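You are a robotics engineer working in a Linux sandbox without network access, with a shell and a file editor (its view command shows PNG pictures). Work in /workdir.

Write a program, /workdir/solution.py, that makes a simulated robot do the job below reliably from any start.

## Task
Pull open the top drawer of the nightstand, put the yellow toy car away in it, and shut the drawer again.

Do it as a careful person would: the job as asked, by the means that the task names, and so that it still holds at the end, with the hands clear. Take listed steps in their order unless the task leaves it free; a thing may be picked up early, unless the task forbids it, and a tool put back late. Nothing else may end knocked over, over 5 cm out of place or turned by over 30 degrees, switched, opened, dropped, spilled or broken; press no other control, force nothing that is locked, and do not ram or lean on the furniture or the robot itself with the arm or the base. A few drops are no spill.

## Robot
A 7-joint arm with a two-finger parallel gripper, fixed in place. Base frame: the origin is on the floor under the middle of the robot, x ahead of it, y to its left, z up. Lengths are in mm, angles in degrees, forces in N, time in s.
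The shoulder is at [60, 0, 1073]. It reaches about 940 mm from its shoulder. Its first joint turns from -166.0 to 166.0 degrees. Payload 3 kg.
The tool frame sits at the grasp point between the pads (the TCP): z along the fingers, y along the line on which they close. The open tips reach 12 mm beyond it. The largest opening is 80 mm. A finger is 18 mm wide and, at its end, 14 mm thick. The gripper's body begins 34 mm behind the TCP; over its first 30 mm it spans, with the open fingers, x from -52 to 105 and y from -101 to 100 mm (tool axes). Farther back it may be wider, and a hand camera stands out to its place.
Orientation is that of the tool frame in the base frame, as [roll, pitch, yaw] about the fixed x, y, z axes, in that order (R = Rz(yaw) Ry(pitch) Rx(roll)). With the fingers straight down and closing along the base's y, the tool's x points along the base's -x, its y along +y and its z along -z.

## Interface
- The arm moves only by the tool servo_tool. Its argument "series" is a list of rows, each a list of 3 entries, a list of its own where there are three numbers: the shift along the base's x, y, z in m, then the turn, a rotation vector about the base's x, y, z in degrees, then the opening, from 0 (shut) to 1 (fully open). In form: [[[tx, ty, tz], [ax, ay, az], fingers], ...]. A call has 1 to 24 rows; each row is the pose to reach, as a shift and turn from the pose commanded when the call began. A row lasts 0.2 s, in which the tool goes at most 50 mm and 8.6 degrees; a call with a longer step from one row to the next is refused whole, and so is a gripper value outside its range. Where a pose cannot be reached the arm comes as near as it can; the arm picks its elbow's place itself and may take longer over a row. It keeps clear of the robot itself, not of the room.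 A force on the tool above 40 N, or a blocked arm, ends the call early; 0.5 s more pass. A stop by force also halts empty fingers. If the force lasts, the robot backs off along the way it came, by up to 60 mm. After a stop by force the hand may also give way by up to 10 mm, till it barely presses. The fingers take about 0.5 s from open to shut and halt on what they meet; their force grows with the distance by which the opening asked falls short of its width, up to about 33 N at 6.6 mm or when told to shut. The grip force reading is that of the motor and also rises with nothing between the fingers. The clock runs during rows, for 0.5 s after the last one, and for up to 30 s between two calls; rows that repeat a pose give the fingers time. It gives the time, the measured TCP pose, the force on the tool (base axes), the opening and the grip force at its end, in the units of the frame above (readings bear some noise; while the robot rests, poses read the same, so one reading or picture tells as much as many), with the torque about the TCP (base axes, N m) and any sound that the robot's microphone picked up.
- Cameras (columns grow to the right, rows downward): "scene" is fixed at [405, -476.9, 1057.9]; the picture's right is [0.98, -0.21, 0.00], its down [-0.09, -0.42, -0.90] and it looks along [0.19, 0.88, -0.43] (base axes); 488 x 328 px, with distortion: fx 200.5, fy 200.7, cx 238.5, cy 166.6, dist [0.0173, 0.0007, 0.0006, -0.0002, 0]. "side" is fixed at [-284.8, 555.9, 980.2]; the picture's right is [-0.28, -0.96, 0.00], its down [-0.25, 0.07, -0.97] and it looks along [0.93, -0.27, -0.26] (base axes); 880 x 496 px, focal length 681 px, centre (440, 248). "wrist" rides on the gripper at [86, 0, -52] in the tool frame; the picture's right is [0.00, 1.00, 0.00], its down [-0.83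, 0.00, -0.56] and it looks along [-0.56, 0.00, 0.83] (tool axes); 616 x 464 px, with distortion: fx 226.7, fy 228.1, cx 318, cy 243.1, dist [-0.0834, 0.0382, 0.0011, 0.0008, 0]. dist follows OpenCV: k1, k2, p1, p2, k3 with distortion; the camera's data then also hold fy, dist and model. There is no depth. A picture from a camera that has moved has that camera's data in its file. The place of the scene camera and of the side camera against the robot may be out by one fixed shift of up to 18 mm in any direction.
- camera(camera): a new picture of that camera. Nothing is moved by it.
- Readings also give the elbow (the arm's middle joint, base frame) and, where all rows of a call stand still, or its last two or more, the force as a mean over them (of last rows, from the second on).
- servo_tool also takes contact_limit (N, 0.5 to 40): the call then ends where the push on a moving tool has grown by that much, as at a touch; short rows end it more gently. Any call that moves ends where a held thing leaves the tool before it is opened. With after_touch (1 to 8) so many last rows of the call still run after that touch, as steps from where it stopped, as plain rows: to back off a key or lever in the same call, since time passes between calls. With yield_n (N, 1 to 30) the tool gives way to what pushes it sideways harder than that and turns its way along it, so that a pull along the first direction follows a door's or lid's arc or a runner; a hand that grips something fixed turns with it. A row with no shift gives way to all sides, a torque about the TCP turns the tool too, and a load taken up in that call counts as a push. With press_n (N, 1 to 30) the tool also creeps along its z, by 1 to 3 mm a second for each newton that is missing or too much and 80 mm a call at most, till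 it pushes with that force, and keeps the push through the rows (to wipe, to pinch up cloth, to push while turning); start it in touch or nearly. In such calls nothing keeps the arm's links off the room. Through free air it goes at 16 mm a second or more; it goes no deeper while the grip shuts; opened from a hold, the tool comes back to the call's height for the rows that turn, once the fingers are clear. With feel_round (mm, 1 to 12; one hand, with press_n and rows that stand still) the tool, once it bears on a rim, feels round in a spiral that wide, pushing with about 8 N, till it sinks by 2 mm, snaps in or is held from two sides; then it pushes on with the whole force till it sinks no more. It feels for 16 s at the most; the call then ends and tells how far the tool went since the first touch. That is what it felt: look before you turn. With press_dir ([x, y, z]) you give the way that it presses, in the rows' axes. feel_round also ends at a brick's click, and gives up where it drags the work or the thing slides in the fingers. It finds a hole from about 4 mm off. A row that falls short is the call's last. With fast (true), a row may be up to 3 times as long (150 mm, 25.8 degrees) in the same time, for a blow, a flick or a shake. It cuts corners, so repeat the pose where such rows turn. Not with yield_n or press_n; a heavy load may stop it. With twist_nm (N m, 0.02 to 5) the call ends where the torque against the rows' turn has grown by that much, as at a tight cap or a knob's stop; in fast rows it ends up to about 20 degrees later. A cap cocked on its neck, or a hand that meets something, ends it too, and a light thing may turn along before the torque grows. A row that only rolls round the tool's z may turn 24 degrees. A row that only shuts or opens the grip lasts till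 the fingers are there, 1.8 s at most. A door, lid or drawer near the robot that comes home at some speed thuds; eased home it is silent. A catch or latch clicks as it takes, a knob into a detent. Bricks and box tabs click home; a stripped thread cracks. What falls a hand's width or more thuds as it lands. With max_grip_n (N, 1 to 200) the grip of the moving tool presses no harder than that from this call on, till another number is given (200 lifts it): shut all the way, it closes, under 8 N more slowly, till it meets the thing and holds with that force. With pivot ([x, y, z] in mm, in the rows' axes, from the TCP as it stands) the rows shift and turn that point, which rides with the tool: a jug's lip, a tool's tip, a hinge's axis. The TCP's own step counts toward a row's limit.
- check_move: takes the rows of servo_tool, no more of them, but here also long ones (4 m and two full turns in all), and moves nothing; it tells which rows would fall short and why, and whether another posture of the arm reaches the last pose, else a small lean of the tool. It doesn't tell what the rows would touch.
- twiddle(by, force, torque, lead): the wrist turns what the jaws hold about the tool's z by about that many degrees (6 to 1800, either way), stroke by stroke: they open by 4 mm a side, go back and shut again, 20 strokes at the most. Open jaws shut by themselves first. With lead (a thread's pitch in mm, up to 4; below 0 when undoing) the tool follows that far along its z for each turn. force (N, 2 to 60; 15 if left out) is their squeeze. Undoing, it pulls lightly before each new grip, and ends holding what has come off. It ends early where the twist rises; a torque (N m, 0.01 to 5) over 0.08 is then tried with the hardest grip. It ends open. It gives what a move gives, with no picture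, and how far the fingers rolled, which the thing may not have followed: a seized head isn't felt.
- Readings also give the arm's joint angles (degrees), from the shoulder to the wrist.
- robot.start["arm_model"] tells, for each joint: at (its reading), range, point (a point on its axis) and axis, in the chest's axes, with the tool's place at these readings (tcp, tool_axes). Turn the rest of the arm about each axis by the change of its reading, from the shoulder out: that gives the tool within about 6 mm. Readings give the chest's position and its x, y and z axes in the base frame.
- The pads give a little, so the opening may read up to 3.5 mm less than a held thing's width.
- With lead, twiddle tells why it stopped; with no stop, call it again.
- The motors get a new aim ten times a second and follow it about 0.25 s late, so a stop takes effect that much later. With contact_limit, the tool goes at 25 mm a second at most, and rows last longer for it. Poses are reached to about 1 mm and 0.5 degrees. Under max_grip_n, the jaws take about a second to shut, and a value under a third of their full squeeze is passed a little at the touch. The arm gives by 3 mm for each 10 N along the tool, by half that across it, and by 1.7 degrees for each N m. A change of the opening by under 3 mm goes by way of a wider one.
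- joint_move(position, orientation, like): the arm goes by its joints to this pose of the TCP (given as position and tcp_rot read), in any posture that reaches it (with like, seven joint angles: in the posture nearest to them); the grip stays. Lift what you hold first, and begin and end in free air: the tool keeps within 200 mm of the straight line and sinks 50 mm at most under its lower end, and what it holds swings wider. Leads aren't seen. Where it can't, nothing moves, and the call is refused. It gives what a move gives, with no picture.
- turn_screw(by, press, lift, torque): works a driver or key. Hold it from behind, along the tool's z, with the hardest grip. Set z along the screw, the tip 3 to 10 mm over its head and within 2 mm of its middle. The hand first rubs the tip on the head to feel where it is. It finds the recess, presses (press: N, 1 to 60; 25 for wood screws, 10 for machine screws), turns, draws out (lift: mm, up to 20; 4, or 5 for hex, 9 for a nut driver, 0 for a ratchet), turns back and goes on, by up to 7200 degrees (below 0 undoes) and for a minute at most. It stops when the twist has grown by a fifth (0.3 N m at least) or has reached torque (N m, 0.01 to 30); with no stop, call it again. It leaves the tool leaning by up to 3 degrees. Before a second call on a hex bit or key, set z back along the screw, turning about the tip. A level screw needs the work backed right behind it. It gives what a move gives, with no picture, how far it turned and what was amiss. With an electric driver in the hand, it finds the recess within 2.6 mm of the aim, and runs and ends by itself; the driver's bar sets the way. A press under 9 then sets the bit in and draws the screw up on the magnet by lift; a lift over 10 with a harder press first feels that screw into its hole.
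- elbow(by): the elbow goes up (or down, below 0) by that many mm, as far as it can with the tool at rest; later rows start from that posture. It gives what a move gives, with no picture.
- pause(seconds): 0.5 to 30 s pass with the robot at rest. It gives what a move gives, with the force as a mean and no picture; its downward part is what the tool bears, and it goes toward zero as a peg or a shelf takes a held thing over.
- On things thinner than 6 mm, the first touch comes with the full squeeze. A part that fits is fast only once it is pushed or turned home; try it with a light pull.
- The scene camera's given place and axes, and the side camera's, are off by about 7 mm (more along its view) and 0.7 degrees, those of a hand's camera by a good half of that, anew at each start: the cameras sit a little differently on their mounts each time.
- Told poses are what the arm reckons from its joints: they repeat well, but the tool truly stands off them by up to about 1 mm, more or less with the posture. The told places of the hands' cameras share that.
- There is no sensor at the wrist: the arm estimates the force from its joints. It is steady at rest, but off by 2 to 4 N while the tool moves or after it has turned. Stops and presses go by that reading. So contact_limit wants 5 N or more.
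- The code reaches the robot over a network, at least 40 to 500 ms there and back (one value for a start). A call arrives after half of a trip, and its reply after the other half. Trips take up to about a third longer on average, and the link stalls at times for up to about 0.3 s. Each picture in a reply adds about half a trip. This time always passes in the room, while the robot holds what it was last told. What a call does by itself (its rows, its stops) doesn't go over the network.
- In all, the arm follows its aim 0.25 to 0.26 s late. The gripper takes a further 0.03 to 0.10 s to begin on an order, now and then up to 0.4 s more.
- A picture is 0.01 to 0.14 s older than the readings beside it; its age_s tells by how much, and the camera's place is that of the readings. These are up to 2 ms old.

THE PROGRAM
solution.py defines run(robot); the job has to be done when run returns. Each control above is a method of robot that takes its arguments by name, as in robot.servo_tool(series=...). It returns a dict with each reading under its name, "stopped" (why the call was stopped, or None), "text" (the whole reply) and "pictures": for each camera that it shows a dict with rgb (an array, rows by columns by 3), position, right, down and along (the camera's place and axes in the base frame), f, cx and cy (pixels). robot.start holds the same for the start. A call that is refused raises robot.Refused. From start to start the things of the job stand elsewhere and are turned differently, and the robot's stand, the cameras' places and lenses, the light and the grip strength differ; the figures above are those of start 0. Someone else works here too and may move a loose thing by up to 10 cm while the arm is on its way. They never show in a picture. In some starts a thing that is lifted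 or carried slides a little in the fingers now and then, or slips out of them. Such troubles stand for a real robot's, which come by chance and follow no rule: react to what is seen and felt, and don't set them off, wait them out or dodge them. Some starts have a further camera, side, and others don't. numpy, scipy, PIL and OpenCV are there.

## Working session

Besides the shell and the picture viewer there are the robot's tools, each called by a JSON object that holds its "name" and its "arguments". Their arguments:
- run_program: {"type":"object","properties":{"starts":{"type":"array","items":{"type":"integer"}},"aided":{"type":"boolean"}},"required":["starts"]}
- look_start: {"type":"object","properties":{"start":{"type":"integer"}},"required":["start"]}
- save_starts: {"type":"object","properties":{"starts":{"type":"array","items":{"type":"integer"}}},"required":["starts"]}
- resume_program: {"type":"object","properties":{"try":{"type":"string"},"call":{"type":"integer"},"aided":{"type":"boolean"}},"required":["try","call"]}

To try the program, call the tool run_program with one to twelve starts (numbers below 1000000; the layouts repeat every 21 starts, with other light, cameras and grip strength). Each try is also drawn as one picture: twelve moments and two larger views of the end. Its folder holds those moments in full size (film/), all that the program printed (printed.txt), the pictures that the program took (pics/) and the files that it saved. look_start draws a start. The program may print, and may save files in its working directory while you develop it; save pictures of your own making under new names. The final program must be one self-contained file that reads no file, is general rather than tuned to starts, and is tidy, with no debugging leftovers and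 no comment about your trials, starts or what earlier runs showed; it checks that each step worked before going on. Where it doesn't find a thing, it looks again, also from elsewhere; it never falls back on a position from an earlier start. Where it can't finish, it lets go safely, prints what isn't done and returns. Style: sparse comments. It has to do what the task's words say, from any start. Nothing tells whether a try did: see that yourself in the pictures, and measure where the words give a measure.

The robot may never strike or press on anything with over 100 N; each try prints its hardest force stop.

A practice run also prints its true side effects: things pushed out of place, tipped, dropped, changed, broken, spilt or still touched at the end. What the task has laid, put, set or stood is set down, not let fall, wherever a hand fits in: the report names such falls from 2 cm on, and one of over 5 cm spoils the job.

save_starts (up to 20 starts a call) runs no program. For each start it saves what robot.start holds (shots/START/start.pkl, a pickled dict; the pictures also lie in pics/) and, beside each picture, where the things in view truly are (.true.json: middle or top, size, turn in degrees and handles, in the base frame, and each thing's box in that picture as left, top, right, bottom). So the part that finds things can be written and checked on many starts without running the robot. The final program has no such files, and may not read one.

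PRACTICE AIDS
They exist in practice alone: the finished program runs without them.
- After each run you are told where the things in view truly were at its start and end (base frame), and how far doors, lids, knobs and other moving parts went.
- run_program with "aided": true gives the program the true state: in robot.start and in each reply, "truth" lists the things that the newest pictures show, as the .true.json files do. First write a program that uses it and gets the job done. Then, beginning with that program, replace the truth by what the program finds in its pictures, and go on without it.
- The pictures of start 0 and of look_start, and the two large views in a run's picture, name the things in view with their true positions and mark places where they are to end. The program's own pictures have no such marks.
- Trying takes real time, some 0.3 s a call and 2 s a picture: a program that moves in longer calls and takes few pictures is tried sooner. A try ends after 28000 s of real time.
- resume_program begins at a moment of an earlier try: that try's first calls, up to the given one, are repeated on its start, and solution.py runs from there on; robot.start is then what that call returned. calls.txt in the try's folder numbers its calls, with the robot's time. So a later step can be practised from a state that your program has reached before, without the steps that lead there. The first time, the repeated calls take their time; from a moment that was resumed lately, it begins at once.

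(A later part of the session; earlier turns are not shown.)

{"name": "run_program", "arguments": {"starts": [168,169,170,171,172,173,174,175,176,177,178]}}

```text
start 168: the program ran to its end; ended at 178 s after 73 calls; force stops 0; side effects: car yellow was dropped, not set down; toy car was let fall 20 cm into its place; picture: runs/024_start168/film.png
truly, at the start (base frame, mm): top nightstand drawer middle [669.0, 628.0, 523.0], slid to -0.0 (shut 0.0, open 250.0); toy car middle [814.0, 414.0, 703.0], turned -114.0 degrees; front wheel middle [680.0, 576.0, 821.0], turned to -0.0 degrees (shut 0.0, open 360.0); front wheel middle [671.0, 525.0, 742.0], turned to 0.0 degrees (shut 0.0, open 360.0); toy car middle [677.0, 597.0, 826.0], turned -83.0 degrees; rear wheel middle [674.0, 618.0, 821.0], turned to -0.0 degrees (shut 0.0, open 360.0); toy car middle [691.0, 519.0, 747.0], turned 163.0 degrees; rear wheel middle [711.0, 513.0, 742.0], turned to 0.0 degrees (shut 0.0, open 360.0); baseball cap middle [560.0, 764.0, 799.0], turned -110.0 degrees; wooden lid middle [705.0, 659.0, 806.0], turned -20.0 degrees
truly, at the end (base frame, mm): top nightstand drawer middle [669.0, 628.0, 523.0], slid to -0.0 (shut 0.0, open 250.0); toy car middle [760.0, 582.0, 498.0], turned -162.0 degrees; front wheel middle [671.0, 525.0, 742.0], turned to 0.0 degrees (shut 0.0, open 360.0); front wheel middle [742.0, 570.0, 500.0], turned to 321.1 degrees (shut 0.0, open 360.0); toy car middle [691.0, 519.0, 747.0], turned 163.0 degrees; rear wheel middle [711.0, 513.0, 742.0], turned to 0.0 degrees (shut 0.0, open 360.0); rear wheel middle [782.0, 584.0, 501.0], turned to 432.0 degrees (shut 0.0, open 360.0); middle nightstand drawer middle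 [669.0, 628.0, 337.0], slid to 0.0 (shut 0.0, open 250.0); big book middle [715.0, 628.0, 713.0], turned -20.0 degrees; front wheel middle [680.0, 576.0, 821.0], turned to -0.0 degrees (shut 0.0, open 360.0); toy car middle [677.0, 597.0, 826.0], turned -83.0 degrees; wooden box middle [705.0, 659.0, 768.0], turned -20.0 degrees; rear wheel middle [674.0, 618.0, 821.0], turned to -0.0 degrees (shut 0.0, open 360.0); wooden lid middle [705.0, 659.0, 806.0], turned -20.0 degrees; baseball cap middle [560.0, 764.0, 799.0], turned -110.0 degrees
truly, parts that move: top nightstand drawer slides from 0 (shut) to 250 (open) mm: -0 at the start, -0 to 244.1 on the way, -0 at the end; front wheel turns from 0 (shut) to 360 (open) degrees: -0 at the start, -0 to -0 on the way, -0 at the end; front wheel turns from 0 (shut) to 360 (open) degrees: 0 at the start, 0 to 0 on the way, 0 at the end; rear wheel turns from 0 (shut) to 360 (open) degrees: -0 at the start, -0 to -0 on the way, -0 at the end; rear wheel turns from 0 (shut) to 360 (open) degrees: 0 at the start, 0 to 0 on the way, 0 at the end; front wheel turns from 0 (shut) to 360 (open) degrees: 0 at the start, -3.8 to 0 on the way, -3.8 at the end; rear wheel turns from 0 (shut) to 360 (open) degrees: 0 at the start, -7.5 to 0 on the way, -7.5 at the end; middle nightstand drawer slides from 0 (shut) to 250 (open) mm: 0 at the start, 0 to 0 on the way, 0 at the end
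Looking for the car again: the held thing left the tool; the commanded pose is now the measured one.

start 169: the program ran to its end; ended at 150 s after 76 calls; force stops 0; side effects: none; picture: runs/024_start169/film.png
truly, at the start (base frame, mm): top nightstand drawer middle [867.0, 71.0, 523.0], slid to -0.0 (shut 0.0, open 250.0); toy car middle [866.0, -180.0, 703.0], turned 146.0 degrees; toy car middle [806.0, -22.0, 747.0], turned 118.0 degrees; rear wheel middle [816.0, -40.0, 742.0], turned to 0.0 degrees (shut 0.0, open 360.0)
truly, at the end (base frame, mm): top nightstand drawer middle [867.0, 71.0, 523.0], slid to -0.0 (shut 0.0, open 250.0); toy car middle [886.0, 113.0, 498.0], turned -138.0 degrees; toy car middle [806.0, -22.0, 747.0], turned 118.0 degrees; middle nightstand drawer middle [867.0, 71.0, 337.0], slid to 0.0 (shut 0.0, open 250.0); big book middle [899.0, 38.0, 713.0], turned -65.0 degrees; toy car middle [851.0, 43.0, 826.0], turned -128.0 degrees; wooden box middle [914.0, 68.0, 768.0], turned -65.0 degrees; wooden lid middle [914.0, 68.0, 806.0], turned -65.0 degrees; baseball cap middle [886.0, 244.0, 799.0], turned -155.0 degrees
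truly, parts that move: top nightstand drawer slides from 0 (shut) to 250 (open) mm: -0 at the start, -0 to 244.1 on the way, -0 at the end; rear wheel turns from 0 (shut) to 360 (open) degrees: 0 at the start, -57.6 to 0 on the way, -56.2 at the end; front wheel turns from 0 (shut) to 360 (open) degrees: -0 at the start, -0.3 to 86.8 on the way, 86.4 at the end; front wheel turns from 0 (shut) to 360 (open) degrees: -0 at the start, -0 to -0 on the way, -0 at the end; front wheel turns from 0 (shut) to 360 (open) degrees: 0 at the start, 0 to 0 on the way, 0 at the end; front wheel turns from 0 (shut) to 360 (open) degrees: 0 at the start, 0 to 0 on the way, 0 at the end; rear wheel turns from 0 (shut) to 360 (open) degrees: 0 at the start, 0 to 0 on the way, 0 at the end; rear wheel turns from 0 (shut) to 360 (open) degrees: 0 at the start, 0 to 0 on the way, 0 at the end

start 170: the program ran to its end; ended at 156 s after 72 calls; force stops 0; side effects: none; picture: runs/024_start170/film.png
truly, at the start (base frame, mm): top nightstand drawer middle [917.0, 21.0, 523.0], slid to -0.0 (shut 0.0, open 250.0); toy car middle [800.0, -222.0, 703.0], turned -161.0 degrees; front wheel middle [780.0, -229.0, 697.0], turned to 0.0 degrees (shut 0.0, open 360.0); front wheel middle [846.0, -53.0, 742.0], turned to 0.0 degrees (shut 0.0, open 360.0); toy car middle [856.0, -72.0, 747.0], turned 118.0 degrees; rear wheel middle [866.0, -90.0, 742.0], turned to 0.0 degrees (shut 0.0, open 360.0)
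truly, at the end (base frame, mm): top nightstand drawer middle [917.0, 21.0, 523.0], slid to -0.0 (shut 0.0, open 250.0); toy car middle [937.0, 4.0, 498.0], turned 136.0 degrees; front wheel middle [922.0, 19.0, 492.0], turned to -528.0 degrees (shut 0.0, open 360.0); toy car middle [856.0, -72.0, 747.0], turned 118.0 degrees; middle nightstand drawer middle [917.0, 21.0, 337.0], slid to 0.0 (shut 0.0, open 250.0); big book middle [949.0, -12.0, 713.0], turned -65.0 degrees; front wheel middle [888.0, -23.0, 821.0], turned to -0.0 degrees (shut 0.0, open 360.0); toy car middle [901.0, -7.0, 826.0], turned -128.0 degrees; wooden box middle [964.0, 18.0, 768.0], turned -65.0 degrees; rear wheel middle [914.0, 10.0, 821.0], turned to -0.0 degrees (shut 0.0, open 360.0); wooden lid middle [964.0, 18.0, 806.0], turned -65.0 degrees; baseball cap middle [936.0, 194.0, 799.0], turned -155.0 degrees
truly, parts that move: top nightstand drawer slides from 0 (shut) to 250 (open) mm: -0 at the start, -0 to 243.5 on the way, -0 at the end; front wheel turns from 0 (shut) to 360 (open) degrees: 0 at the start, 0 to 0 on the way, 0 at the end; front wheel turns from 0 (shut) to 360 (open) degrees: 0 at the start, 0 to 0 on the way, 0 at the end; rear wheel turns from 0 (shut) to 360 (open) degrees: 0 at the start, -586.7 to 0 on the way, -0 at the end; front wheel turns from 0 (shut) to 360 (open) degrees: -0 at the start, -533 to -0 on the way, -528 at the end; front wheel turns from 0 (shut) to 360 (open) degrees: -0 at the start, -0 to -0 on the way, -0 at the end; rear wheel turns from 0 (shut) to 360 (open) degrees: 0 at the start, 0 to 0 on the way, 0 at the end; rear wheel turns from 0 (shut) to 360 (open) degrees: -0 at the start, -0 to -0 on the way, -0 at the end

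start 171: the program ran to its end; ended at 142 s after 66 calls; force stops 0; side effects: none; picture: runs/024_start171/film.png
truly, at the start (base frame, mm): top nightstand drawer middle [668.0, 699.0, 523.0], slid to -0.0 (shut 0.0, open 250.0); toy car middle [795.0, 456.0, 703.0], turned -149.0 degrees; star cushion middle [739.0, -188.0, 755.0]
truly, at the end (base frame, mm): top nightstand drawer middle [668.0, 699.0, 523.0], slid to -0.0 (shut 0.0, open 250.0); toy car middle [716.0, 678.0, 498.0], turned -173.0 degrees; front wheel middle [696.0, 675.0, 492.0], turned to 114.6 degrees (shut 0.0, open 360.0); front wheel middle [671.0, 596.0, 742.0], turned to 0.0 degrees (shut 0.0, open 360.0); toy car middle [691.0, 590.0, 747.0], turned 163.0 degrees; rear wheel middle [711.0, 584.0, 742.0], turned to 0.0 degrees (shut 0.0, open 360.0); rear wheel middle [737.0, 680.0, 492.0], turned to 48.3 degrees (shut 0.0, open 360.0); big book middle [715.0, 699.0, 713.0], turned -20.0 degrees; middle nightstand drawer middle [668.0, 699.0, 337.0], slid to 0.0 (shut 0.0, open 250.0); front wheel middle [679.0, 647.0, 821.0], turned to -0.0 degrees (shut 0.0, open 360.0); toy car middle [677.0, 668.0, 826.0], turned -83.0 degrees; rear wheel middle [674.0, 689.0, 821.0], turned to -0.0 degrees (shut 0.0, open 360.0); wooden box middle [705.0, 730.0, 768.0], turned -20.0 degrees; wooden lid middle [705.0, 730.0, 806.0], turned -20.0 degrees; baseball cap middle [560.0, 835.0, 799.0], turned -110.0 degrees
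truly, parts that move: top nightstand drawer slides from 0 (shut) to 250 (open) mm: -0 at the start, -0 to 242.8 on the way, -0 at the end; front wheel turns from 0 (shut) to 360 (open) degrees: -0 at the start, -0 to -0 on the way, -0 at the end; front wheel turns from 0 (shut) to 360 (open) degrees: 0 at the start, 0 to 0 on the way, 0 at the end; rear wheel turns from 0 (shut) to 360 (open) degrees: -0 at the start, -0 to -0 on the way, -0 at the end; rear wheel turns from 0 (shut) to 360 (open) degrees: 0 at the start, 0 to 0 on the way, 0 at the end; front wheel turns from 0 (shut) to 360 (open) degrees: 0 at the start, -0.1 to 0 on the way, -0.1 at the end; rear wheel turns from 0 (shut) to 360 (open) degrees: 0 at the start, 0 to 0 on the way, 0 at the end; middle nightstand drawer slides from 0 (shut) to 250 (open) mm: 0 at the start, 0 to 0 on the way, 0 at the end

start 172: the program ran to its end; ended at 194 s after 76 calls; force stops 0; side effects: none; picture: runs/024_start172/film.png
truly, at the start (base frame, mm): top nightstand drawer middle [867.0, 71.0, 523.0], slid to -0.0 (shut 0.0, open 250.0); toy car middle [872.0, -177.0, 703.0], turned 24.0 degrees; baseball cap middle [886.0, 244.0, 799.0], turned -155.0 degrees; front wheel middle [838.0, 27.0, 821.0], turned to -0.0 degrees (shut 0.0, open 360.0); toy car middle [851.0, 43.0, 826.0], turned -128.0 degrees; rear wheel middle [864.0, 60.0, 821.0], turned to -0.0 degrees (shut 0.0, open 360.0); front wheel middle [796.0, -3.0, 742.0], turned to 0.0 degrees (shut 0.0, open 360.0)
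truly, at the end (base frame, mm): top nightstand drawer middle [867.0, 71.0, 523.0], slid to -0.0 (shut 0.0, open 250.0); toy car middle [889.0, 63.0, 498.0], turned -42.0 degrees; rear wheel middle [873.0, 77.0, 492.0], turned to -16.6 degrees (shut 0.0, open 360.0); front wheel middle [796.0, -3.0, 742.0], turned to 0.0 degrees (shut 0.0, open 360.0); toy car middle [806.0, -22.0, 747.0], turned 118.0 degrees; rear wheel middle [816.0, -40.0, 742.0], turned to 0.0 degrees (shut 0.0, open 360.0); middle nightstand drawer middle [867.0, 71.0, 337.0], slid to 0.0 (shut 0.0, open 250.0); big book middle [899.0, 38.0, 713.0], turned -65.0 degrees; front wheel middle [838.0, 27.0, 821.0], turned to -0.0 degrees (shut 0.0, open 360.0); toy car middle [851.0, 43.0, 826.0], turned -128.0 degrees; wooden box middle [914.0, 67.0, 768.0], turned -65.0 degrees; wooden lid middle [914.0, 67.0, 806.0], turned -65.0 degrees; baseball cap middle [886.0, 244.0, 799.0], turned -155.0 degrees
truly, parts that move: top nightstand drawer slides from 0 (shut) to 250 (open) mm: -0 at the start, -0 to 244.4 on the way, -0 at the end; front wheel turns from 0 (shut) to 360 (open) degrees: -0 at the start, -0 to -0 on the way, -0 at the end; rear wheel turns from 0 (shut) to 360 (open) degrees: -0 at the start, -13.6 to -0 on the way, -13.2 at the end; front wheel turns from 0 (shut) to 360 (open) degrees: 0 at the start, 0 to 0 on the way, 0 at the end; rear wheel turns from 0 (shut) to 360 (open) degrees: -0 at the start, -0 to -0 on the way, -0 at the end; rear wheel turns from 0 (shut) to 360 (open) degrees: 0 at the start, 0 to 0 on the way, 0 at the end; rear wheel turns from 0 (shut) to 360 (open) degrees: 0 at the start, 0 to 0 on the way, 0 at the end; middle nightstand drawer slides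 from 0 (shut) to 250 (open) mm: 0 at the start, 0 to 0 on the way, 0 at the end

start 173: the program ran to its end; ended at 147 s after 73 calls; force stops 0; side effects: none; picture: runs/024_start173/film.png
truly, at the start (base frame, mm): top nightstand drawer middle [592.0, -633.0, 523.0], slid to -0.0 (shut 0.0, open 250.0); toy car middle [349.0, -743.0, 703.0], turned -145.0 degrees; baseball cap middle [729.0, -525.0, 799.0], turned 160.0 degrees; toy car middle [562.0, -641.0, 826.0], turned -173.0 degrees; front wheel middle [541.0, -644.0, 821.0], turned to -0.0 degrees (shut 0.0, open 360.0); rear wheel middle [582.0, -639.0, 821.0], turned to -0.0 degrees (shut 0.0, open 360.0); front wheel middle [490.0, -636.0, 742.0], turned to 0.0 degrees (shut 0.0, open 360.0); toy car middle [484.0, -656.0, 747.0], turned 73.0 degrees; wooden lid middle [624.0, -669.0, 806.0], turned -110.0 degrees; rear wheel middle [478.0, -676.0, 742.0], turned to 0.0 degrees (shut 0.0, open 360.0)
truly, at the end (base frame, mm): top nightstand drawer middle [592.0, -633.0, 523.0], slid to 0.1 (shut 0.0, open 250.0); toy car middle [596.0, -663.0, 498.0], turned -89.0 degrees; front wheel middle [490.0, -636.0, 742.0], turned to 0.0 degrees (shut 0.0, open 360.0); toy car middle [484.0, -656.0, 747.0], turned 73.0 degrees; rear wheel middle [478.0, -676.0, 742.0], turned to 0.0 degrees (shut 0.0, open 360.0); middle nightstand drawer middle [592.0, -633.0, 337.0], slid to 0.0 (shut 0.0, open 250.0); big book middle [593.0, -679.0, 713.0], turned -110.0 degrees; front wheel middle [541.0, -644.0, 821.0], turned to -0.0 degrees (shut 0.0, open 360.0); toy car middle [562.0, -641.0, 826.0], turned -173.0 degrees; wooden box middle [624.0, -669.0, 768.0], turned -110.0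 degrees; rear wheel middle [582.0, -639.0, 821.0], turned to -0.0 degrees (shut 0.0, open 360.0); wooden lid middle [624.0, -669.0, 806.0], turned -110.0 degrees; baseball cap middle [729.0, -525.0, 799.0], turned 160.0 degrees
truly, parts that move: top nightstand drawer slides from 0 (shut) to 250 (open) mm: -0 at the start, -0 to 244.9 on the way, 0.1 at the end; front wheel turns from 0 (shut) to 360 (open) degrees: -0 at the start, -0 to -0 on the way, -0 at the end; rear wheel turns from 0 (shut) to 360 (open) degrees: -0 at the start, -0 to -0 on the way, -0 at the end; front wheel turns from 0 (shut) to 360 (open) degrees: 0 at the start, 0 to 0 on the way, 0 at the end; rear wheel turns from 0 (shut) to 360 (open) degrees: 0 at the start, 0 to 0 on the way, 0 at the end; rear wheel turns from 0 (shut) to 360 (open) degrees: -0 at the start, -34.6 to -0 on the way, -34.2 at the end; rear wheel turns from 0 (shut) to 360 (open) degrees: 0 at the start, -0.1 to 0 on the way, -0.1 at the end; front wheel turns from 0 (shut) to 360 (open) degrees: 0 at the start, 0 to 0 on the way, 0 at the end

start 174: the program ran to its end; ended at 155 s after 73 calls; force stops 0; side effects: none; picture: runs/024_start174/film.png
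truly, at the start (base frame, mm): top nightstand drawer middle [775.0, 451.0, 523.0], slid to -0.0 (shut 0.0, open 250.0); toy car middle [880.0, 205.0, 703.0], turned -133.0 degrees
truly, at the end (base frame, mm): top nightstand drawer middle [775.0, 451.0, 523.0], slid to 0.2 (shut 0.0, open 250.0); toy car middle [818.0, 432.0, 498.0], turned -179.0 degrees; front wheel middle [797.0, 431.0, 492.0], turned to 14.6 degrees (shut 0.0, open 360.0); front wheel middle [777.0, 349.0, 742.0], turned to 0.0 degrees (shut 0.0, open 360.0); toy car middle [797.0, 343.0, 747.0], turned 163.0 degrees; rear wheel middle [839.0, 432.0, 492.0], turned to -6.5 degrees (shut 0.0, open 360.0); middle nightstand drawer middle [775.0, 451.0, 337.0], slid to 0.0 (shut 0.0, open 250.0); big book middle [821.0, 451.0, 713.0], turned -20.0 degrees; front wheel middle [786.0, 399.0, 821.0], turned to -0.0 degrees (shut 0.0, open 360.0); toy car middle [783.0, 420.0, 826.0], turned -83.0 degrees; wooden box middle [811.0, 482.0, 768.0], turned -20.0 degrees; rear wheel middle [780.0, 441.0, 821.0], turned to -0.0 degrees (shut 0.0, open 360.0); wooden lid middle [811.0, 482.0, 806.0], turned -20.0 degrees; baseball cap middle [667.0, 587.0, 799.0], turned -110.0 degrees
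truly, parts that move: top nightstand drawer slides from 0 (shut) to 250 (open) mm: -0 at the start, -0 to 243.6 on the way, 0.2 at the end; front wheel turns from 0 (shut) to 360 (open) degrees: -0 at the start, -0 to 12.4 on the way, 12.4 at the end; front wheel turns from 0 (shut) to 360 (open) degrees: -0 at the start, -0 to -0 on the way, -0 at the end; front wheel turns from 0 (shut) to 360 (open) degrees: 0 at the start, 0 to 0 on the way, 0 at the end; rear wheel turns from 0 (shut) to 360 (open) degrees: -0 at the start, -0 to -0 on the way, -0 at the end; front wheel turns from 0 (shut) to 360 (open) degrees: 0 at the start, -0.3 to 0 on the way, -0.3 at the end; rear wheel turns from 0 (shut) to 360 (open) degrees: 0 at the start, -0.6 to 0 on the way, -0.6 at the end; rear wheel turns from 0 (shut) to 360 (open) degrees: 0 at the start, 0 to 0 on the way, 0 at the end

start 175: the program ran to its end; ended at 194 s after 81 calls; force stops 0; side effects: none; picture: runs/024_start175/film.png
truly, at the start (base frame, mm): top nightstand drawer middle [867.0, -29.0, 523.0], slid to -0.0 (shut 0.0, open 250.0); toy car middle [863.0, -272.0, 703.0], turned -107.0 degrees
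truly, at the end (base frame, mm): top nightstand drawer middle [867.0, -29.0, 523.0], slid to 0.1 (shut 0.0, open 250.0); toy car middle [889.0, -58.0, 498.0], turned -44.0 degrees; front wheel middle [796.0, -103.0, 742.0], turned to 0.0 degrees (shut 0.0, open 360.0); toy car middle [806.0, -122.0, 747.0], turned 118.0 degrees; rear wheel middle [816.0, -140.0, 742.0], turned to 0.0 degrees (shut 0.0, open 360.0); middle nightstand drawer middle [867.0, -29.0, 337.0], slid to 0.0 (shut 0.0, open 250.0); big book middle [899.0, -62.0, 713.0], turned -65.0 degrees; front wheel middle [838.0, -73.0, 821.0], turned to -0.0 degrees (shut 0.0, open 360.0); toy car middle [851.0, -57.0, 826.0], turned -128.0 degrees; wooden box middle [914.0, -32.0, 768.0], turned -65.0 degrees; wooden lid middle [914.0, -32.0, 806.0], turned -65.0 degrees; baseball cap middle [886.0, 144.0, 799.0], turned -155.0 degrees
truly, parts that move: top nightstand drawer slides from 0 (shut) to 250 (open) mm: -0 at the start, -0 to 244.2 on the way, 0.1 at the end; front wheel turns from 0 (shut) to 360 (open) degrees: -0 at the start, -0 to -0 on the way, -0 at the end; front wheel turns from 0 (shut) to 360 (open) degrees: 0 at the start, 0 to 0 on the way, 0 at the end; rear wheel turns from 0 (shut) to 360 (open) degrees: 0 at the start, 0 to 110.2 on the way, 0 at the end; rear wheel turns from 0 (shut) to 360 (open) degrees: 0 at the start, 0 to 0 on the way, 0 at the end; rear wheel turns from 0 (shut) to 360 (open) degrees: 0 at the start, 0 to 0 on the way, 0 at the end; front wheel turns from 0 (shut) to 360 (open) degrees: 0 at the start, 0 to 0 on the way, 0 at the end; middle nightstand drawer slides from 0 (shut) to 250 (open) mm: 0 at the start, 0 to 0 on the way, 0 at the end

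start 176: the program ran to its end; ended at 152 s after 73 calls; force stops 0; side effects: none; picture: runs/024_start176/film.png
truly, at the start (base frame, mm): top nightstand drawer middle [917.0, 21.0, 523.0], slid to -0.0 (shut 0.0, open 250.0); toy car middle [811.0, -226.0, 703.0], turned -113.0 degrees
truly, at the end (base frame, mm): top nightstand drawer middle [917.0, 21.0, 523.0], slid to 0.1 (shut 0.0, open 250.0); toy car middle [936.0, 5.0, 498.0], turned 136.0 degrees; front wheel middle [921.0, 20.0, 492.0], turned to 39.7 degrees (shut 0.0, open 360.0); front wheel middle [846.0, -53.0, 742.0], turned to 0.0 degrees (shut 0.0, open 360.0); toy car middle [856.0, -72.0, 747.0], turned 118.0 degrees; rear wheel middle [951.0, -10.0, 492.0], turned to -13.2 degrees (shut 0.0, open 360.0); rear wheel middle [866.0, -90.0, 742.0], turned to 0.0 degrees (shut 0.0, open 360.0); middle nightstand drawer middle [917.0, 21.0, 337.0], slid to 0.0 (shut 0.0, open 250.0); big book middle [949.0, -12.0, 713.0], turned -65.0 degrees; front wheel middle [888.0, -23.0, 821.0], turned to -0.0 degrees (shut 0.0, open 360.0); toy car middle [901.0, -7.0, 826.0], turned -128.0 degrees; wooden box middle [964.0, 17.0, 768.0], turned -65.0 degrees; wooden lid middle [964.0, 17.0, 806.0], turned -65.0 degrees; baseball cap middle [936.0, 194.0, 799.0], turned -155.0 degrees
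truly, parts that move: top nightstand drawer slides from 0 (shut) to 250 (open) mm: -0 at the start, -0 to 243.1 on the way, 0.1 at the end; front wheel turns from 0 (shut) to 360 (open) degrees: -0 at the start, -0 to 34.5 on the way, 34.5 at the end; front wheel turns from 0 (shut) to 360 (open) degrees: -0 at the start, -0 to -0 on the way, -0 at the end; front wheel turns from 0 (shut) to 360 (open) degrees: 0 at the start, 0 to 0 on the way, 0 at the end; rear wheel turns from 0 (shut) to 360 (open) degrees: 0 at the start, 0 to 0 on the way, 0 at the end; rear wheel turns from 0 (shut) to 360 (open) degrees: 0 at the start, 0 to 0 on the way, 0 at the end; front wheel turns from 0 (shut) to 360 (open) degrees: 0 at the start, 0 to 0 on the way, 0 at the end; middle nightstand drawer slides from 0 (shut) to 250 (open) mm: 0 at the start, 0 to 0 on the way, 0 at the end

start 177: the program ran to its end; ended at 198 s after 98 calls; force stops 0; side effects: none; picture: runs/024_start177/film.png
truly, at the start (base frame, mm): top nightstand drawer middle [775.0, 239.0, 523.0], slid to -0.0 (shut 0.0, open 250.0); toy car middle [933.0, 72.0, 703.0], turned 57.0 degrees
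truly, at the end (base frame, mm): top nightstand drawer middle [775.0, 239.0, 523.0], slid to -0.0 (shut 0.0, open 250.0); toy car middle [752.0, 290.0, 498.0], turned 88.0 degrees; rear wheel middle [751.0, 269.0, 492.0], turned to -570.2 degrees (shut 0.0, open 360.0); front wheel middle [777.0, 137.0, 742.0], turned to 0.0 degrees (shut 0.0, open 360.0); toy car middle [797.0, 131.0, 747.0], turned 163.0 degrees; rear wheel middle [817.0, 125.0, 742.0], turned to 0.0 degrees (shut 0.0, open 360.0); front wheel middle [752.0, 311.0, 492.0], turned to -472.8 degrees (shut 0.0, open 360.0); middle nightstand drawer middle [775.0, 239.0, 337.0], slid to 0.0 (shut 0.0, open 250.0); big book middle [821.0, 239.0, 713.0], turned -20.0 degrees; front wheel middle [786.0, 187.0, 821.0], turned to -0.0 degrees (shut 0.0, open 360.0); toy car middle [783.0, 208.0, 826.0], turned -83.0 degrees; wooden box middle [811.0, 270.0, 768.0], turned -20.0 degrees; wooden lid middle [811.0, 270.0, 806.0], turned -20.0 degrees; baseball cap middle [666.0, 375.0, 799.0], turned -110.0 degrees
truly, parts that move: top nightstand drawer slides from 0 (shut) to 250 (open) mm: -0 at the start, -0 to 243.1 on the way, -0 at the end; front wheel turns from 0 (shut) to 360 (open) degrees: -0 at the start, -0 to -0 on the way, -0 at the end; rear wheel turns from 0 (shut) to 360 (open) degrees: -0 at the start, -0 to -0 on the way, -0 at the end; front wheel turns from 0 (shut) to 360 (open) degrees: 0 at the start, 0 to 0 on the way, 0 at the end; rear wheel turns from 0 (shut) to 360 (open) degrees: 0 at the start, 0 to 0 on the way, 0 at the end; rear wheel turns from 0 (shut) to 360 (open) degrees: 0 at the start, 0 to 0 on the way, 0 at the end; front wheel turns from 0 (shut) to 360 (open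) degrees: 0 at the start, 0 to 0 on the way, 0 at the end; middle nightstand drawer slides from 0 (shut) to 250 (open) mm: 0 at the start, 0 to 0 on the way, 0 at the end

start 178: the program ran to its end; ended at 166 s after 74 calls; force stops 0; side effects: none; picture: runs/024_start178/film.png
truly, at the start (base frame, mm): top nightstand drawer middle [867.0, 21.0, 523.0], slid to -0.0 (shut 0.0, open 250.0); toy car middle [804.0, -221.0, 703.0], turned 117.0 degrees; front wheel middle [796.0, -53.0, 742.0], turned to 0.0 degrees (shut 0.0, open 360.0); toy car middle [806.0, -72.0, 747.0], turned 118.0 degrees; front wheel middle [838.0, -23.0, 821.0], turned to -0.0 degrees (shut 0.0, open 360.0); rear wheel middle [816.0, -90.0, 742.0], turned to 0.0 degrees (shut 0.0, open 360.0); front wheel middle [794.0, -202.0, 697.0], turned to 0.0 degrees (shut 0.0, open 360.0); toy car middle [851.0, -7.0, 826.0], turned -128.0 degrees; rear wheel middle [864.0, 10.0, 821.0], turned to -0.0 degrees (shut 0.0, open 360.0)
truly, at the end (base frame, mm): top nightstand drawer middle [867.0, 21.0, 523.0], slid to 0.0 (shut 0.0, open 250.0); toy car middle [887.0, 3.0, 498.0], turned 136.0 degrees; front wheel middle [796.0, -53.0, 742.0], turned to 0.0 degrees (shut 0.0, open 360.0); toy car middle [806.0, -72.0, 747.0], turned 118.0 degrees; middle nightstand drawer middle [867.0, 21.0, 337.0], slid to 0.0 (shut 0.0, open 250.0); big book middle [899.0, -12.0, 713.0], turned -65.0 degrees; front wheel middle [838.0, -23.0, 821.0], turned to -0.0 degrees (shut 0.0, open 360.0); toy car middle [851.0, -7.0, 826.0], turned -128.0 degrees; wooden box middle [914.0, 17.0, 768.0], turned -65.0 degrees; rear wheel middle [864.0, 10.0, 821.0], turned to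 -0.0 degrees (shut 0.0, open 360.0); wooden lid middle [914.0, 17.0, 806.0], turned -65.0 degrees; baseball cap middle [886.0, 194.0, 799.0], turned -155.0 degrees
truly, parts that move: top nightstand drawer slides from 0 (shut) to 250 (open) mm: -0 at the start, -0 to 244.4 on the way, 0 at the end; front wheel turns from 0 (shut) to 360 (open) degrees: 0 at the start, 0 to 0 on the way, 0 at the end; front wheel turns from 0 (shut) to 360 (open) degrees: -0 at the start, -0 to -0 on the way, -0 at the end; rear wheel turns from 0 (shut) to 360 (open) degrees: 0 at the start, 0 to 0 on the way, 0 at the end; front wheel turns from 0 (shut) to 360 (open) degrees: 0 at the start, 0 to 0 on the way, 0 at the end; rear wheel turns from 0 (shut) to 360 (open) degrees: -0 at the start, -0 to -0 on the way, -0 at the end; rear wheel turns from 0 (shut) to 360 (open) degrees: -0 at the start, -12.9 to -0 on the way, -0 at the end; rear wheel turns from 0 (shut) to 360 (open) degrees: 0 at the start, 0 to 1.8 on the way, 1.8 at the end
```

```bash
cd /workdir; md5sum solution.py; wc -l solution.py src/*; cat dev/build.sh; cat src/f_job.py
```

```text
db44fea31d89292b7f68c6625562d465  solution.py
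  968 solution.py
   62 src/a_head.py
  105 src/b_room.py
  163 src/c_arm.py
  169 src/d_vision.py
   68 src/e_car.py
  401 src/f_job.py
 1936 total
#!/bin/bash
cd /workdir
if [ "$1" = final ]; then cat src/[a-f]_*.py > solution.py; else cat src/[a-f]_*.py dev/hook.py dev/spy.py > solution.py; fi
python3 -m py_compile solution.py
# ---------------------------------------------------------------- the job

PULL, PUSH_PAST = 245.0, 4.0
HOVER, LIFT = 45.0, 30.0
REACH_SEEDS = ((15, 0, -200), (-15, 30, -175), (0, 0, -140), (-15, -20, -90), (0, 0, 95))  # joints 3, 5 and 7
PRESS_SPOTS = ((0, 10), (20, 3), (30, 0))  # roof, axle and end, along and above the car's middle
Press = namedtuple("Press", "joints slide")


class Job:
    def __init__(self, robot):
        self.arm = Arm(robot)
        self.cameras = robot.start["pictures"]
        self.stand = None
        self.mount = np.zeros(6)
        self.views = []
        self.out = 0.0
        self.contents = []
        self.handle_grip = None

    def boxes(self):
        return self.stand.obstacles(self.out, self.contents)

    def look(self):
        return remounted(self.arm.picture(), self.mount)

    def go(self, local, azimuth, pitch, camera_ahead=False):
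        tcp = self.stand.to_base(local)
        seed = [heading(tcp - self.arm.shoulder), 30, 0, 110, 0, 35, -170 if camera_ahead else 0]
        axes = tool_axes(self.stand.yaw + azimuth, pitch, camera_ahead)
        self.arm.travel(self.arm.posture(tcp, axes, self.boxes(), seed), self.boxes())

    def refine(self):
        self.views.append(self.arm.picture())
        self.stand, self.mount, _ = fit_front(self.stand, self.mount, self.views)

    def find_nightstand(self):
        arm = self.arm
        votes = sum(tolerant_votes(picture, name == "wrist") for name, picture in self.cameras.items())
        for azimuth in (heading(winner(votes)[0].origin - arm.shoulder), 0, 45, -45, 90, -90):
            arm.travel(np.array([azimuth, -18, 0, 140, 0, 48, 0], float), np.array(ROBOT_STAND))
            votes = votes + tolerant_votes(arm.picture(), True)
            self.stand, lead = winner(votes)
            if lead > 1.3:
                break
        else:
            raise Failed("the nightstand was not found")
        for back, aside, height in ((180, 70, 770), (200, 100, 720), (220, 50, 790)):
            self.views = []
            for side in (1, -1):
                self.go((-back, side * aside, height), -side * 15, 80)
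                self.views.append(arm.picture())
                votes = votes + 2 * tolerant_votes(self.views[-1], True)
            self.stand, self.mount, share = fit_rough_front(winner(votes)[0], self.views)
            if share > 0.6:
                return
        raise Failed("the drawer fronts were not made out")

    def plan_handle(self):
        """Postures that hold the bar the same way with the drawer shut and pulled out."""
        arm, stand = self.arm, self.stand
        shut, pulled = stand.obstacles(-PUSH_PAST, with_handle=False), stand.obstacles(PULL, with_handle=False)

        def residual(both):
            tcp, axes, clear = arm.clearances(both[:7], shut, HANDLE_OPENING)
            end, end_axes, end_clear = arm.clearances(both[7:], pulled, HANDLE_OPENING)
            off, (_, closing, along) = (tcp - stand.handle(-PUSH_PAST)) @ stand.axes, axes.T @ stand.axes
            pitch = np.degrees(np.arctan2(-along[2], along[0]))
            depth = off @ rot(Y, pitch)[:, 0]
            return np.r_[closing[1] * 300, off @ closing * 3, (depth - 1) * 0.8, off[1] * 0.06,
                         beyond(abs(off[1]), 24), (pitch - 10) * 0.1, along[1] * 2,
                         (end - tcp + stand.inward * PULL + axes[:, 2] * 35) * 0.5, turn_between(axes, end_axes),
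                         beyond(6, clear), beyond(15, end_clear) * 0.3, arm.strain(both[:7]), arm.strain(both[7:])]

        azimuth = heading(stand.origin - arm.shoulder)
        seeds = [[azimuth - side * 15, 85, 0, 70, side * 145, 55, roll,
                  azimuth - side * 25, 78, 0, 115, side * 135, 85, roll] for side in (-1, 1) for roll in (-90, 90)]
        both, cost = arm.solve(residual, seeds if self.handle_grip is None else [self.handle_grip.ravel()])
        if cost > 60:
            raise Failed("the handle is out of reach")
        self.handle_grip = both.reshape(2, 7)

    def handle_pose(self, out):
        tcp, axes = self.arm.forward(self.handle_grip[0])[:2]
        return tcp - self.stand.inward * (out + PUSH_PAST), axes

    def hand_out(self):
        return (self.handle_pose(0)[0] - self.arm.tcp) @ self.stand.inward

    def face_handle(self, out, back):
        """Bring the hand in front of where the handle is when pulled out by `out`."""
        arm, (shut, pulled) = self.arm, self.handle_grip
        tcp, axes = self.handle_pose(out)
        seed = shut + (pulled - shut) * (out + back) / (PULL + 35)
        arm.travel(arm.posture(tcp - axes[:, 2] * back, axes, self.boxes(), seed, room=8), self.boxes())
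        return tcp, axes

    def grip_handle(self):
        arm = self.arm
        for _ in range(3):
            tcp, axes = self.face_handle(self.out, 35)
            if not arm.move(tcp, axes, step=5, contact_limit=12):
                arm.grip(BAR_THICKNESS)
                if self.holds_handle():
                    return
                arm.fingers(HANDLE_OPENING)
            arm.shift(-axes[:, 2] * 35)
            if not self.out:
                self.refine()
                self.plan_handle()
        raise Failed("the handle could not be gripped")

    def holds_handle(self):
        return abs(self.arm.width - BAR_THICKNESS) < 5

    def leave_handle(self):
        arm = self.arm
        arm.fingers(HANDLE_OPENING)
        self.out = max(self.hand_out(), 0)
        arm.shift(-arm.axes[:, 2] * 35)

    def open_drawer(self):
        arm, inward = self.arm, self.stand.inward
        arm.fingers(HANDLE_OPENING)
        self.plan_handle()
        for _ in range(3):
            self.face_handle(75, 35)
            self.refine()
            self.plan_handle()
            self.grip_handle()
            arm.shift(-inward * 12, step=3)
            arm.shift(-inward * (PULL - 12), step=10)
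            if self.holds_handle() and self.hand_out() > PULL - 25:
                return self.leave_handle()
            # back to a known state: the open fingertips push the drawer in
            arm.fingers(HANDLE_OPENING)
            arm.shift(inward * (self.hand_out() + 20), step=4, contact_limit=15)
            self.leave_handle()
        raise Failed("the drawer did not come out far enough")

    def shut_drawer(self):
        arm, inward = self.arm, self.stand.inward
        arm.fingers(HANDLE_OPENING)
        self.go_over_drawer()
        self.contents = []
        self.grip_handle()
        for goal, step in ((self.out - 12, 3), (20, 9.5), (6, 2)):
            if arm.shift(inward * (self.hand_out() - goal), step=step):
                raise Failed("something blocks the drawer")
        running = arm.force @ inward
        for _ in range(8):
            pressing = arm.shift(inward * 2, step=0.35, contact_limit=12) or arm.force @ inward < running - 9
            if self.hand_out() < (4 if pressing else -PUSH_PAST):
                break
        else:
            raise Failed("the drawer did not go all the way in")
        self.leave_handle()
        self.face_handle(75, 35)

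    def drawer_area(self):
        return (FRONT + FRONT_THICKNESS + 4 - self.out, INSIDE_BACK - 4 - self.out), (4 - INSIDE_HALF, INSIDE_HALF - 4)

    def go_over_drawer(self, side=0):
        self.go((90 - self.out - 40 * abs(side), 70 * side, 780), 0, 62, camera_ahead=True)

    def view_drawer(self, side=0):
        self.go_over_drawer(side)
        return self.look()

    def car_in_drawer(self, picture):
        return locate_car(picture, self.stand, *self.drawer_area(), DRAWER_FLOOR)

    def car_on_top(self, picture):
        return locate_car(picture, self.stand, (TOP_FRONT - 30, TOP_BACK), (-TOP_HALF - 30, TOP_HALF + 30), TOP)

    def find_car(self):
        for spot in ((120, -220), (230, -220), (40, -120), (30, 80)):
            spot = np.array([*spot, TOP + 175])
            azimuth = heading(self.stand.to_base(spot) - self.arm.shoulder) - self.stand.yaw
            self.go(spot - rot(Z, azimuth) @ X * 90, azimuth, 56, camera_ahead=True)
            car = self.car_on_top(self.look())
            if car:
                return car
        raise Failed("the yellow car was not found")

    def reach_for(self, residual, car):
        """The best posture, preferring the present one, and its worst shortfall."""
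        azimuth = heading(car.middle - self.arm.shoulder)
        near = self.arm.solve(residual, [self.arm.joints])
        other = self.arm.solve(residual, [[azimuth - swivel / 2, 74, swivel, 55, twist, 28, roll]
                                          for swivel, twist, roll in REACH_SEEDS])
        joints = near[0] if near[1] < other[1] + 0.5 else other[0]
        return joints, np.abs(residual(joints)).max()

    def plan_grasp(self, car):
        """A posture with the pads at the car's sides."""
        arm, boxes, across = self.arm, self.boxes(), np.cross(Z, car.along)

        def residual(joints):
            tcp, axes, clear = arm.clearances(joints, boxes, CAR_OPENING)
            off = tcp + axes @ [-4 * axes[2, 0], 0, 6] - car.middle
            return np.r_[asin(axes[:, 1] @ car.along) * 0.3, asin(axes[2, 1]) * 0.4, (asin(axes[2, 0]) - 14) * 0.09,
                         off @ car.along * 0.25, off @ across, off[2], beyond(0, clear) * 4,
                         beyond(38, joints[3]) * 0.3, arm.strain(joints)]
        return self.reach_for(residual, car)

    def plan_press(self, car, to_beat):
        """A posture with one fingertip on the car, and a shift to where it is easier to grasp."""
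        arm = self.arm
        toward = car.along * np.sign((arm.shoulder - car.middle) @ car.along)

        def with_finger(side):
            def residual(joints):
                tcp, axes, clear = arm.clearances(joints, boxes, MAX_OPENING)
                miss = fingertip(tcp, axes, side) - car.middle - toward * offset - Z * height
                return np.r_[miss, asin(axes[2, 1]) * 0.15, (asin(axes[2, 0]) - 20) * 0.07,
                             beyond(3, clear) * 2, beyond(40, joints[3]) * 0.4, arm.strain(joints)]
            return self.reach_for(residual, car)

        for offset, height in PRESS_SPOTS:
            boxes = np.vstack([self.boxes(), shifted(self.boxes(), -toward * min(offset * 2, 40))])
            for joints, shortfall in sorted(map(with_finger, (-1, 1)), key=lambda plan: plan[1]):
                if shortfall < 4:
                    slide, difficulty = self.plan_slide(car, *arm.forward(joints)[:2], lengthwise=offset > 0)
                    if difficulty < to_beat:
                        return Press(joints, slide)
        return None

    def plan_slide(self, car, tcp, axes, lengthwise):
        """The best shift that keeps off the edges and the things around, and how hard a grasp then is."""
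        body, hand, things = car_spheres(car), HAND + HAND_SPREAD * MAX_OPENING, self.boxes()[1:]
        centres, radii = np.vstack([body[:, :3], hand[:, :3] @ axes.T + tcp]), np.r_[body[:, 3], hand[:, 3]]
        wheels = car.middle + (body[[0, 1, -2, -1], :3] - car.middle) * 0.8

        def room(shift):
            u, v, _ = self.stand.to_local(wheels + shift).T
            return np.r_[box_distances(centres + shift, things).min(1) - radii - 3,
                         u.min() - TOP_FRONT - 22, TOP_HALF - np.abs(v).max() - 16]

        def gain(shift):
            reach = car.middle - self.arm.shoulder
            return np.linalg.norm(reach) - np.linalg.norm(reach + shift)

        needed = np.minimum(room(np.zeros(3)), 0) - 0.5
        angles = np.r_[-12:13:3, 168:193:3] if lengthwise else range(0, 360, 3)
        shifts = [rot(Z, angle) @ car.along * length for angle in angles for length in (15, 30, 45, 60)]
        choice = []
        for shift in sorted(shifts, key=gain, reverse=True):
            unlike = all(np.linalg.norm(shift - other) > 22 for other in choice)
            if unlike and gain(shift) > -5 and all((room(shift * k / 4) >= needed).all() for k in range(1, 5)):
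                choice.append(shift)
        rated = [(s, self.plan_grasp(Car(car.middle + s, car.along))[1] - 0.04 * gain(s)) for s in choice[:5]]
        return min(rated, key=lambda plan: plan[1], default=(None, np.inf))

    def draw_nearer(self, tcp, axes, slide):
        """Slide the car toward the arm under a fingertip."""
        arm = self.arm
        if not arm.move(tcp + Z * 14, axes, step=5, contact_limit=10):
            if arm.move(tcp - Z * 5, axes, step=1, contact_limit=5):
                arm.shift(-Z * 1.5)
                arm.shift(slide, step=3)
        arm.shift(Z * 8, step=2)
        arm.shift(Z * (HOVER - 8) - axes[:, 0] * 20)

    def grasp(self, car, tcp, axes):
        arm = self.arm
        if not arm.move(tcp + Z * 24, axes, step=5, contact_limit=10):
            arm.move(tcp, axes, step=3, contact_limit=8)
        if np.linalg.norm(arm.tcp - tcp) < 3:
            arm.grip(CAR_WIDTH)
            if self.holds_car():
                arm.load = car_spheres(car)
                arm.load[:, :3] = (arm.load[:, :3] - arm.tcp) @ arm.axes
                return True
            arm.fingers(CAR_OPENING)
        arm.move(tcp + Z * HOVER, axes)
        return False

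    def holds_car(self):
        return self.arm.opening == 0 and 10 < self.arm.width < CAR_WIDTH + 6

    def pick_car(self):
        arm, car = self.arm, self.find_car()
        for attempt in range(14):
            joints, shortfall = self.plan_grasp(car)
            press = self.plan_press(car, shortfall) if shortfall > min(1.9 + 0.4 * attempt, 3.5) else None
            if press:
                joints = press.joints
            elif shortfall > 5:
                raise Failed("the car is out of reach")
            tcp, axes = arm.forward(joints)[:2]
            arm.fingers(MAX_OPENING if press else CAR_OPENING)
            arm.travel(arm.posture(tcp + Z * HOVER - axes[:, 0] * 20, axes, self.boxes(), joints, room=8), self.boxes())
            seen = self.car_on_top(self.look())
            if seen and same_place(seen, car, 3 + attempt / 3):
                tcp = tcp + seen.middle - car.middle
                if press:
                    self.draw_nearer(tcp, axes, press.slide + car.middle - seen.middle)
                elif self.grasp(seen, tcp, axes):
                    return
                seen = self.car_on_top(self.look())
            car = seen or self.find_car()
        raise Failed("the car could not be picked up")

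    def plan_carry(self):
        """Postures that take the held car low over the top and down to just above the drawer's floor."""
        arm, stand, boxes = self.arm, self.stand, self.boxes()
        start, up, middle = arm.joints, arm.axes[2], arm.load[:, :3].mean(0)
        area, all_the_way_down = self.drawer_area(), boxes + [0, 0, -100, 0, 0, 100, 0, 0]

        def resting(joints):
            tcp, axes, clear = arm.clearances(joints, all_the_way_down, RELEASE_OPENING)
            outside = np.abs(stand.to_local(tcp)[:2] - np.mean(area, 1)) - np.ptp(area, 1) / 2
            lowest = tcp[2] + (arm.load[:, :3] @ axes[2] - arm.load[:, 3]).min()
            return np.r_[lowest - DRAWER_FLOOR, (axes @ up)[:2] * 8, beyond(10, clear) * 0.7,
                         beyond(outside, -20), joints[4] * 0.015, arm.strain(joints)]

        seeds = [arm.posture(stand.to_base([u - self.out, 0, DRAWER_FLOOR + 15]), tool_axes(stand.yaw + azimuth, 80, True),
                             boxes, [start[0], 75, 0, 90, 0, 8, -170], room=-np.inf)
                 for u in (110, 180) for azimuth in (-42, 42)]
        end, cost = arm.solve(resting, seeds)
        if cost > 40:
            raise Failed("there is no room for the car in the drawer")
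        u, v, z = stand.to_local(arm.tcp + arm.axes @ middle) + Z * LIFT
        tcp, axes = arm.forward(end)[:2]
        place = stand.to_local(tcp + axes @ middle)
        corners = np.array([(u, v, z), (min(u, 60), v, z), (38, np.clip(v, -110, 110), z),
                            (place[0] - 25, place[1], z)])
        marks = [corners[0]]
        for corner in corners[1:]:
            marks.extend(np.linspace(marks[-1], corner, round(np.linalg.norm(corner - marks[-1]) / 50) + 1)[1:])
        path = [start]
        for mark in marks:
            path.append(arm.posture(stand.to_base(mark) - arm.axes @ middle, arm.axes, boxes, path[-1], room=10))
        for offset in ((-25, 0, z - place[2]), (-15, 0, 100), (0, 0, 25)):
            path.append(arm.posture(tcp + stand.axes @ offset, axes, boxes, end, room=10))
        return path[1:], tcp, axes

    def put_down(self):
        arm = self.arm
        path, tcp, axes = self.plan_carry()
        if arm.shift(Z * 15, step=4):
            raise Stopped("the car was not lifted")
        for joints in path:
            arm.travel(joints, self.boxes())
            if not self.holds_car():
                raise Stopped("the car slipped")
        for limit in (6, 8):
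            arm.move(tcp - Z * 9, axes, step=1.5, contact_limit=limit)
            if arm.tcp[2] < tcp[2] + 8:
                break
        arm.fingers(CAR_WIDTH + 3, RELEASE_OPENING)
        arm.load = NO_LOAD
        for joints in path[:-4:-1]:
            arm.travel(joints, self.boxes())

    def put_car_away(self):
        self.contents = drawer_contents(self.view_drawer(), self.stand, *self.drawer_area())
        for _ in range(6):
            self.pick_car()
            try:
                self.put_down()
            except Stopped as trouble:
                print(f"Looking for the car again: {trouble}.")
                self.let_go()
                if self.car_on_top(self.look()):
                    continue
            if any(self.car_in_drawer(self.view_drawer(side)) for side in (0, 1, -1)):
                return
        raise Failed("the car did not stay in the fingers")

    def let_go(self):
        arm = self.arm
        if self.holds_car() and len(arm.load):
            arm.shift(Z * (DRAWER_FLOOR - arm.tcp[2]), step=4, contact_limit=7)
            arm.fingers(RELEASE_OPENING)
            arm.shift(Z * HOVER)
        elif self.holds_handle():
            self.leave_handle()
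        arm.load = NO_LOAD


def run(robot):
    job = Job(robot)

    def done(*steps):
        try:
            for step in steps:
                step()
            return True
        except (Failed, robot.Refused) as trouble:
            print(f"Gave up: {trouble}.")
            job.let_go()
            return False

    if not done(job.find_nightstand, job.open_drawer):
        return print("Not done: opening the drawer, putting the car in it and shutting it.")
    if not done(job.put_car_away):
        print("Not done: putting the car in the drawer.")
    if not done(job.shut_drawer):
        print("Not done: shutting the drawer.")
```

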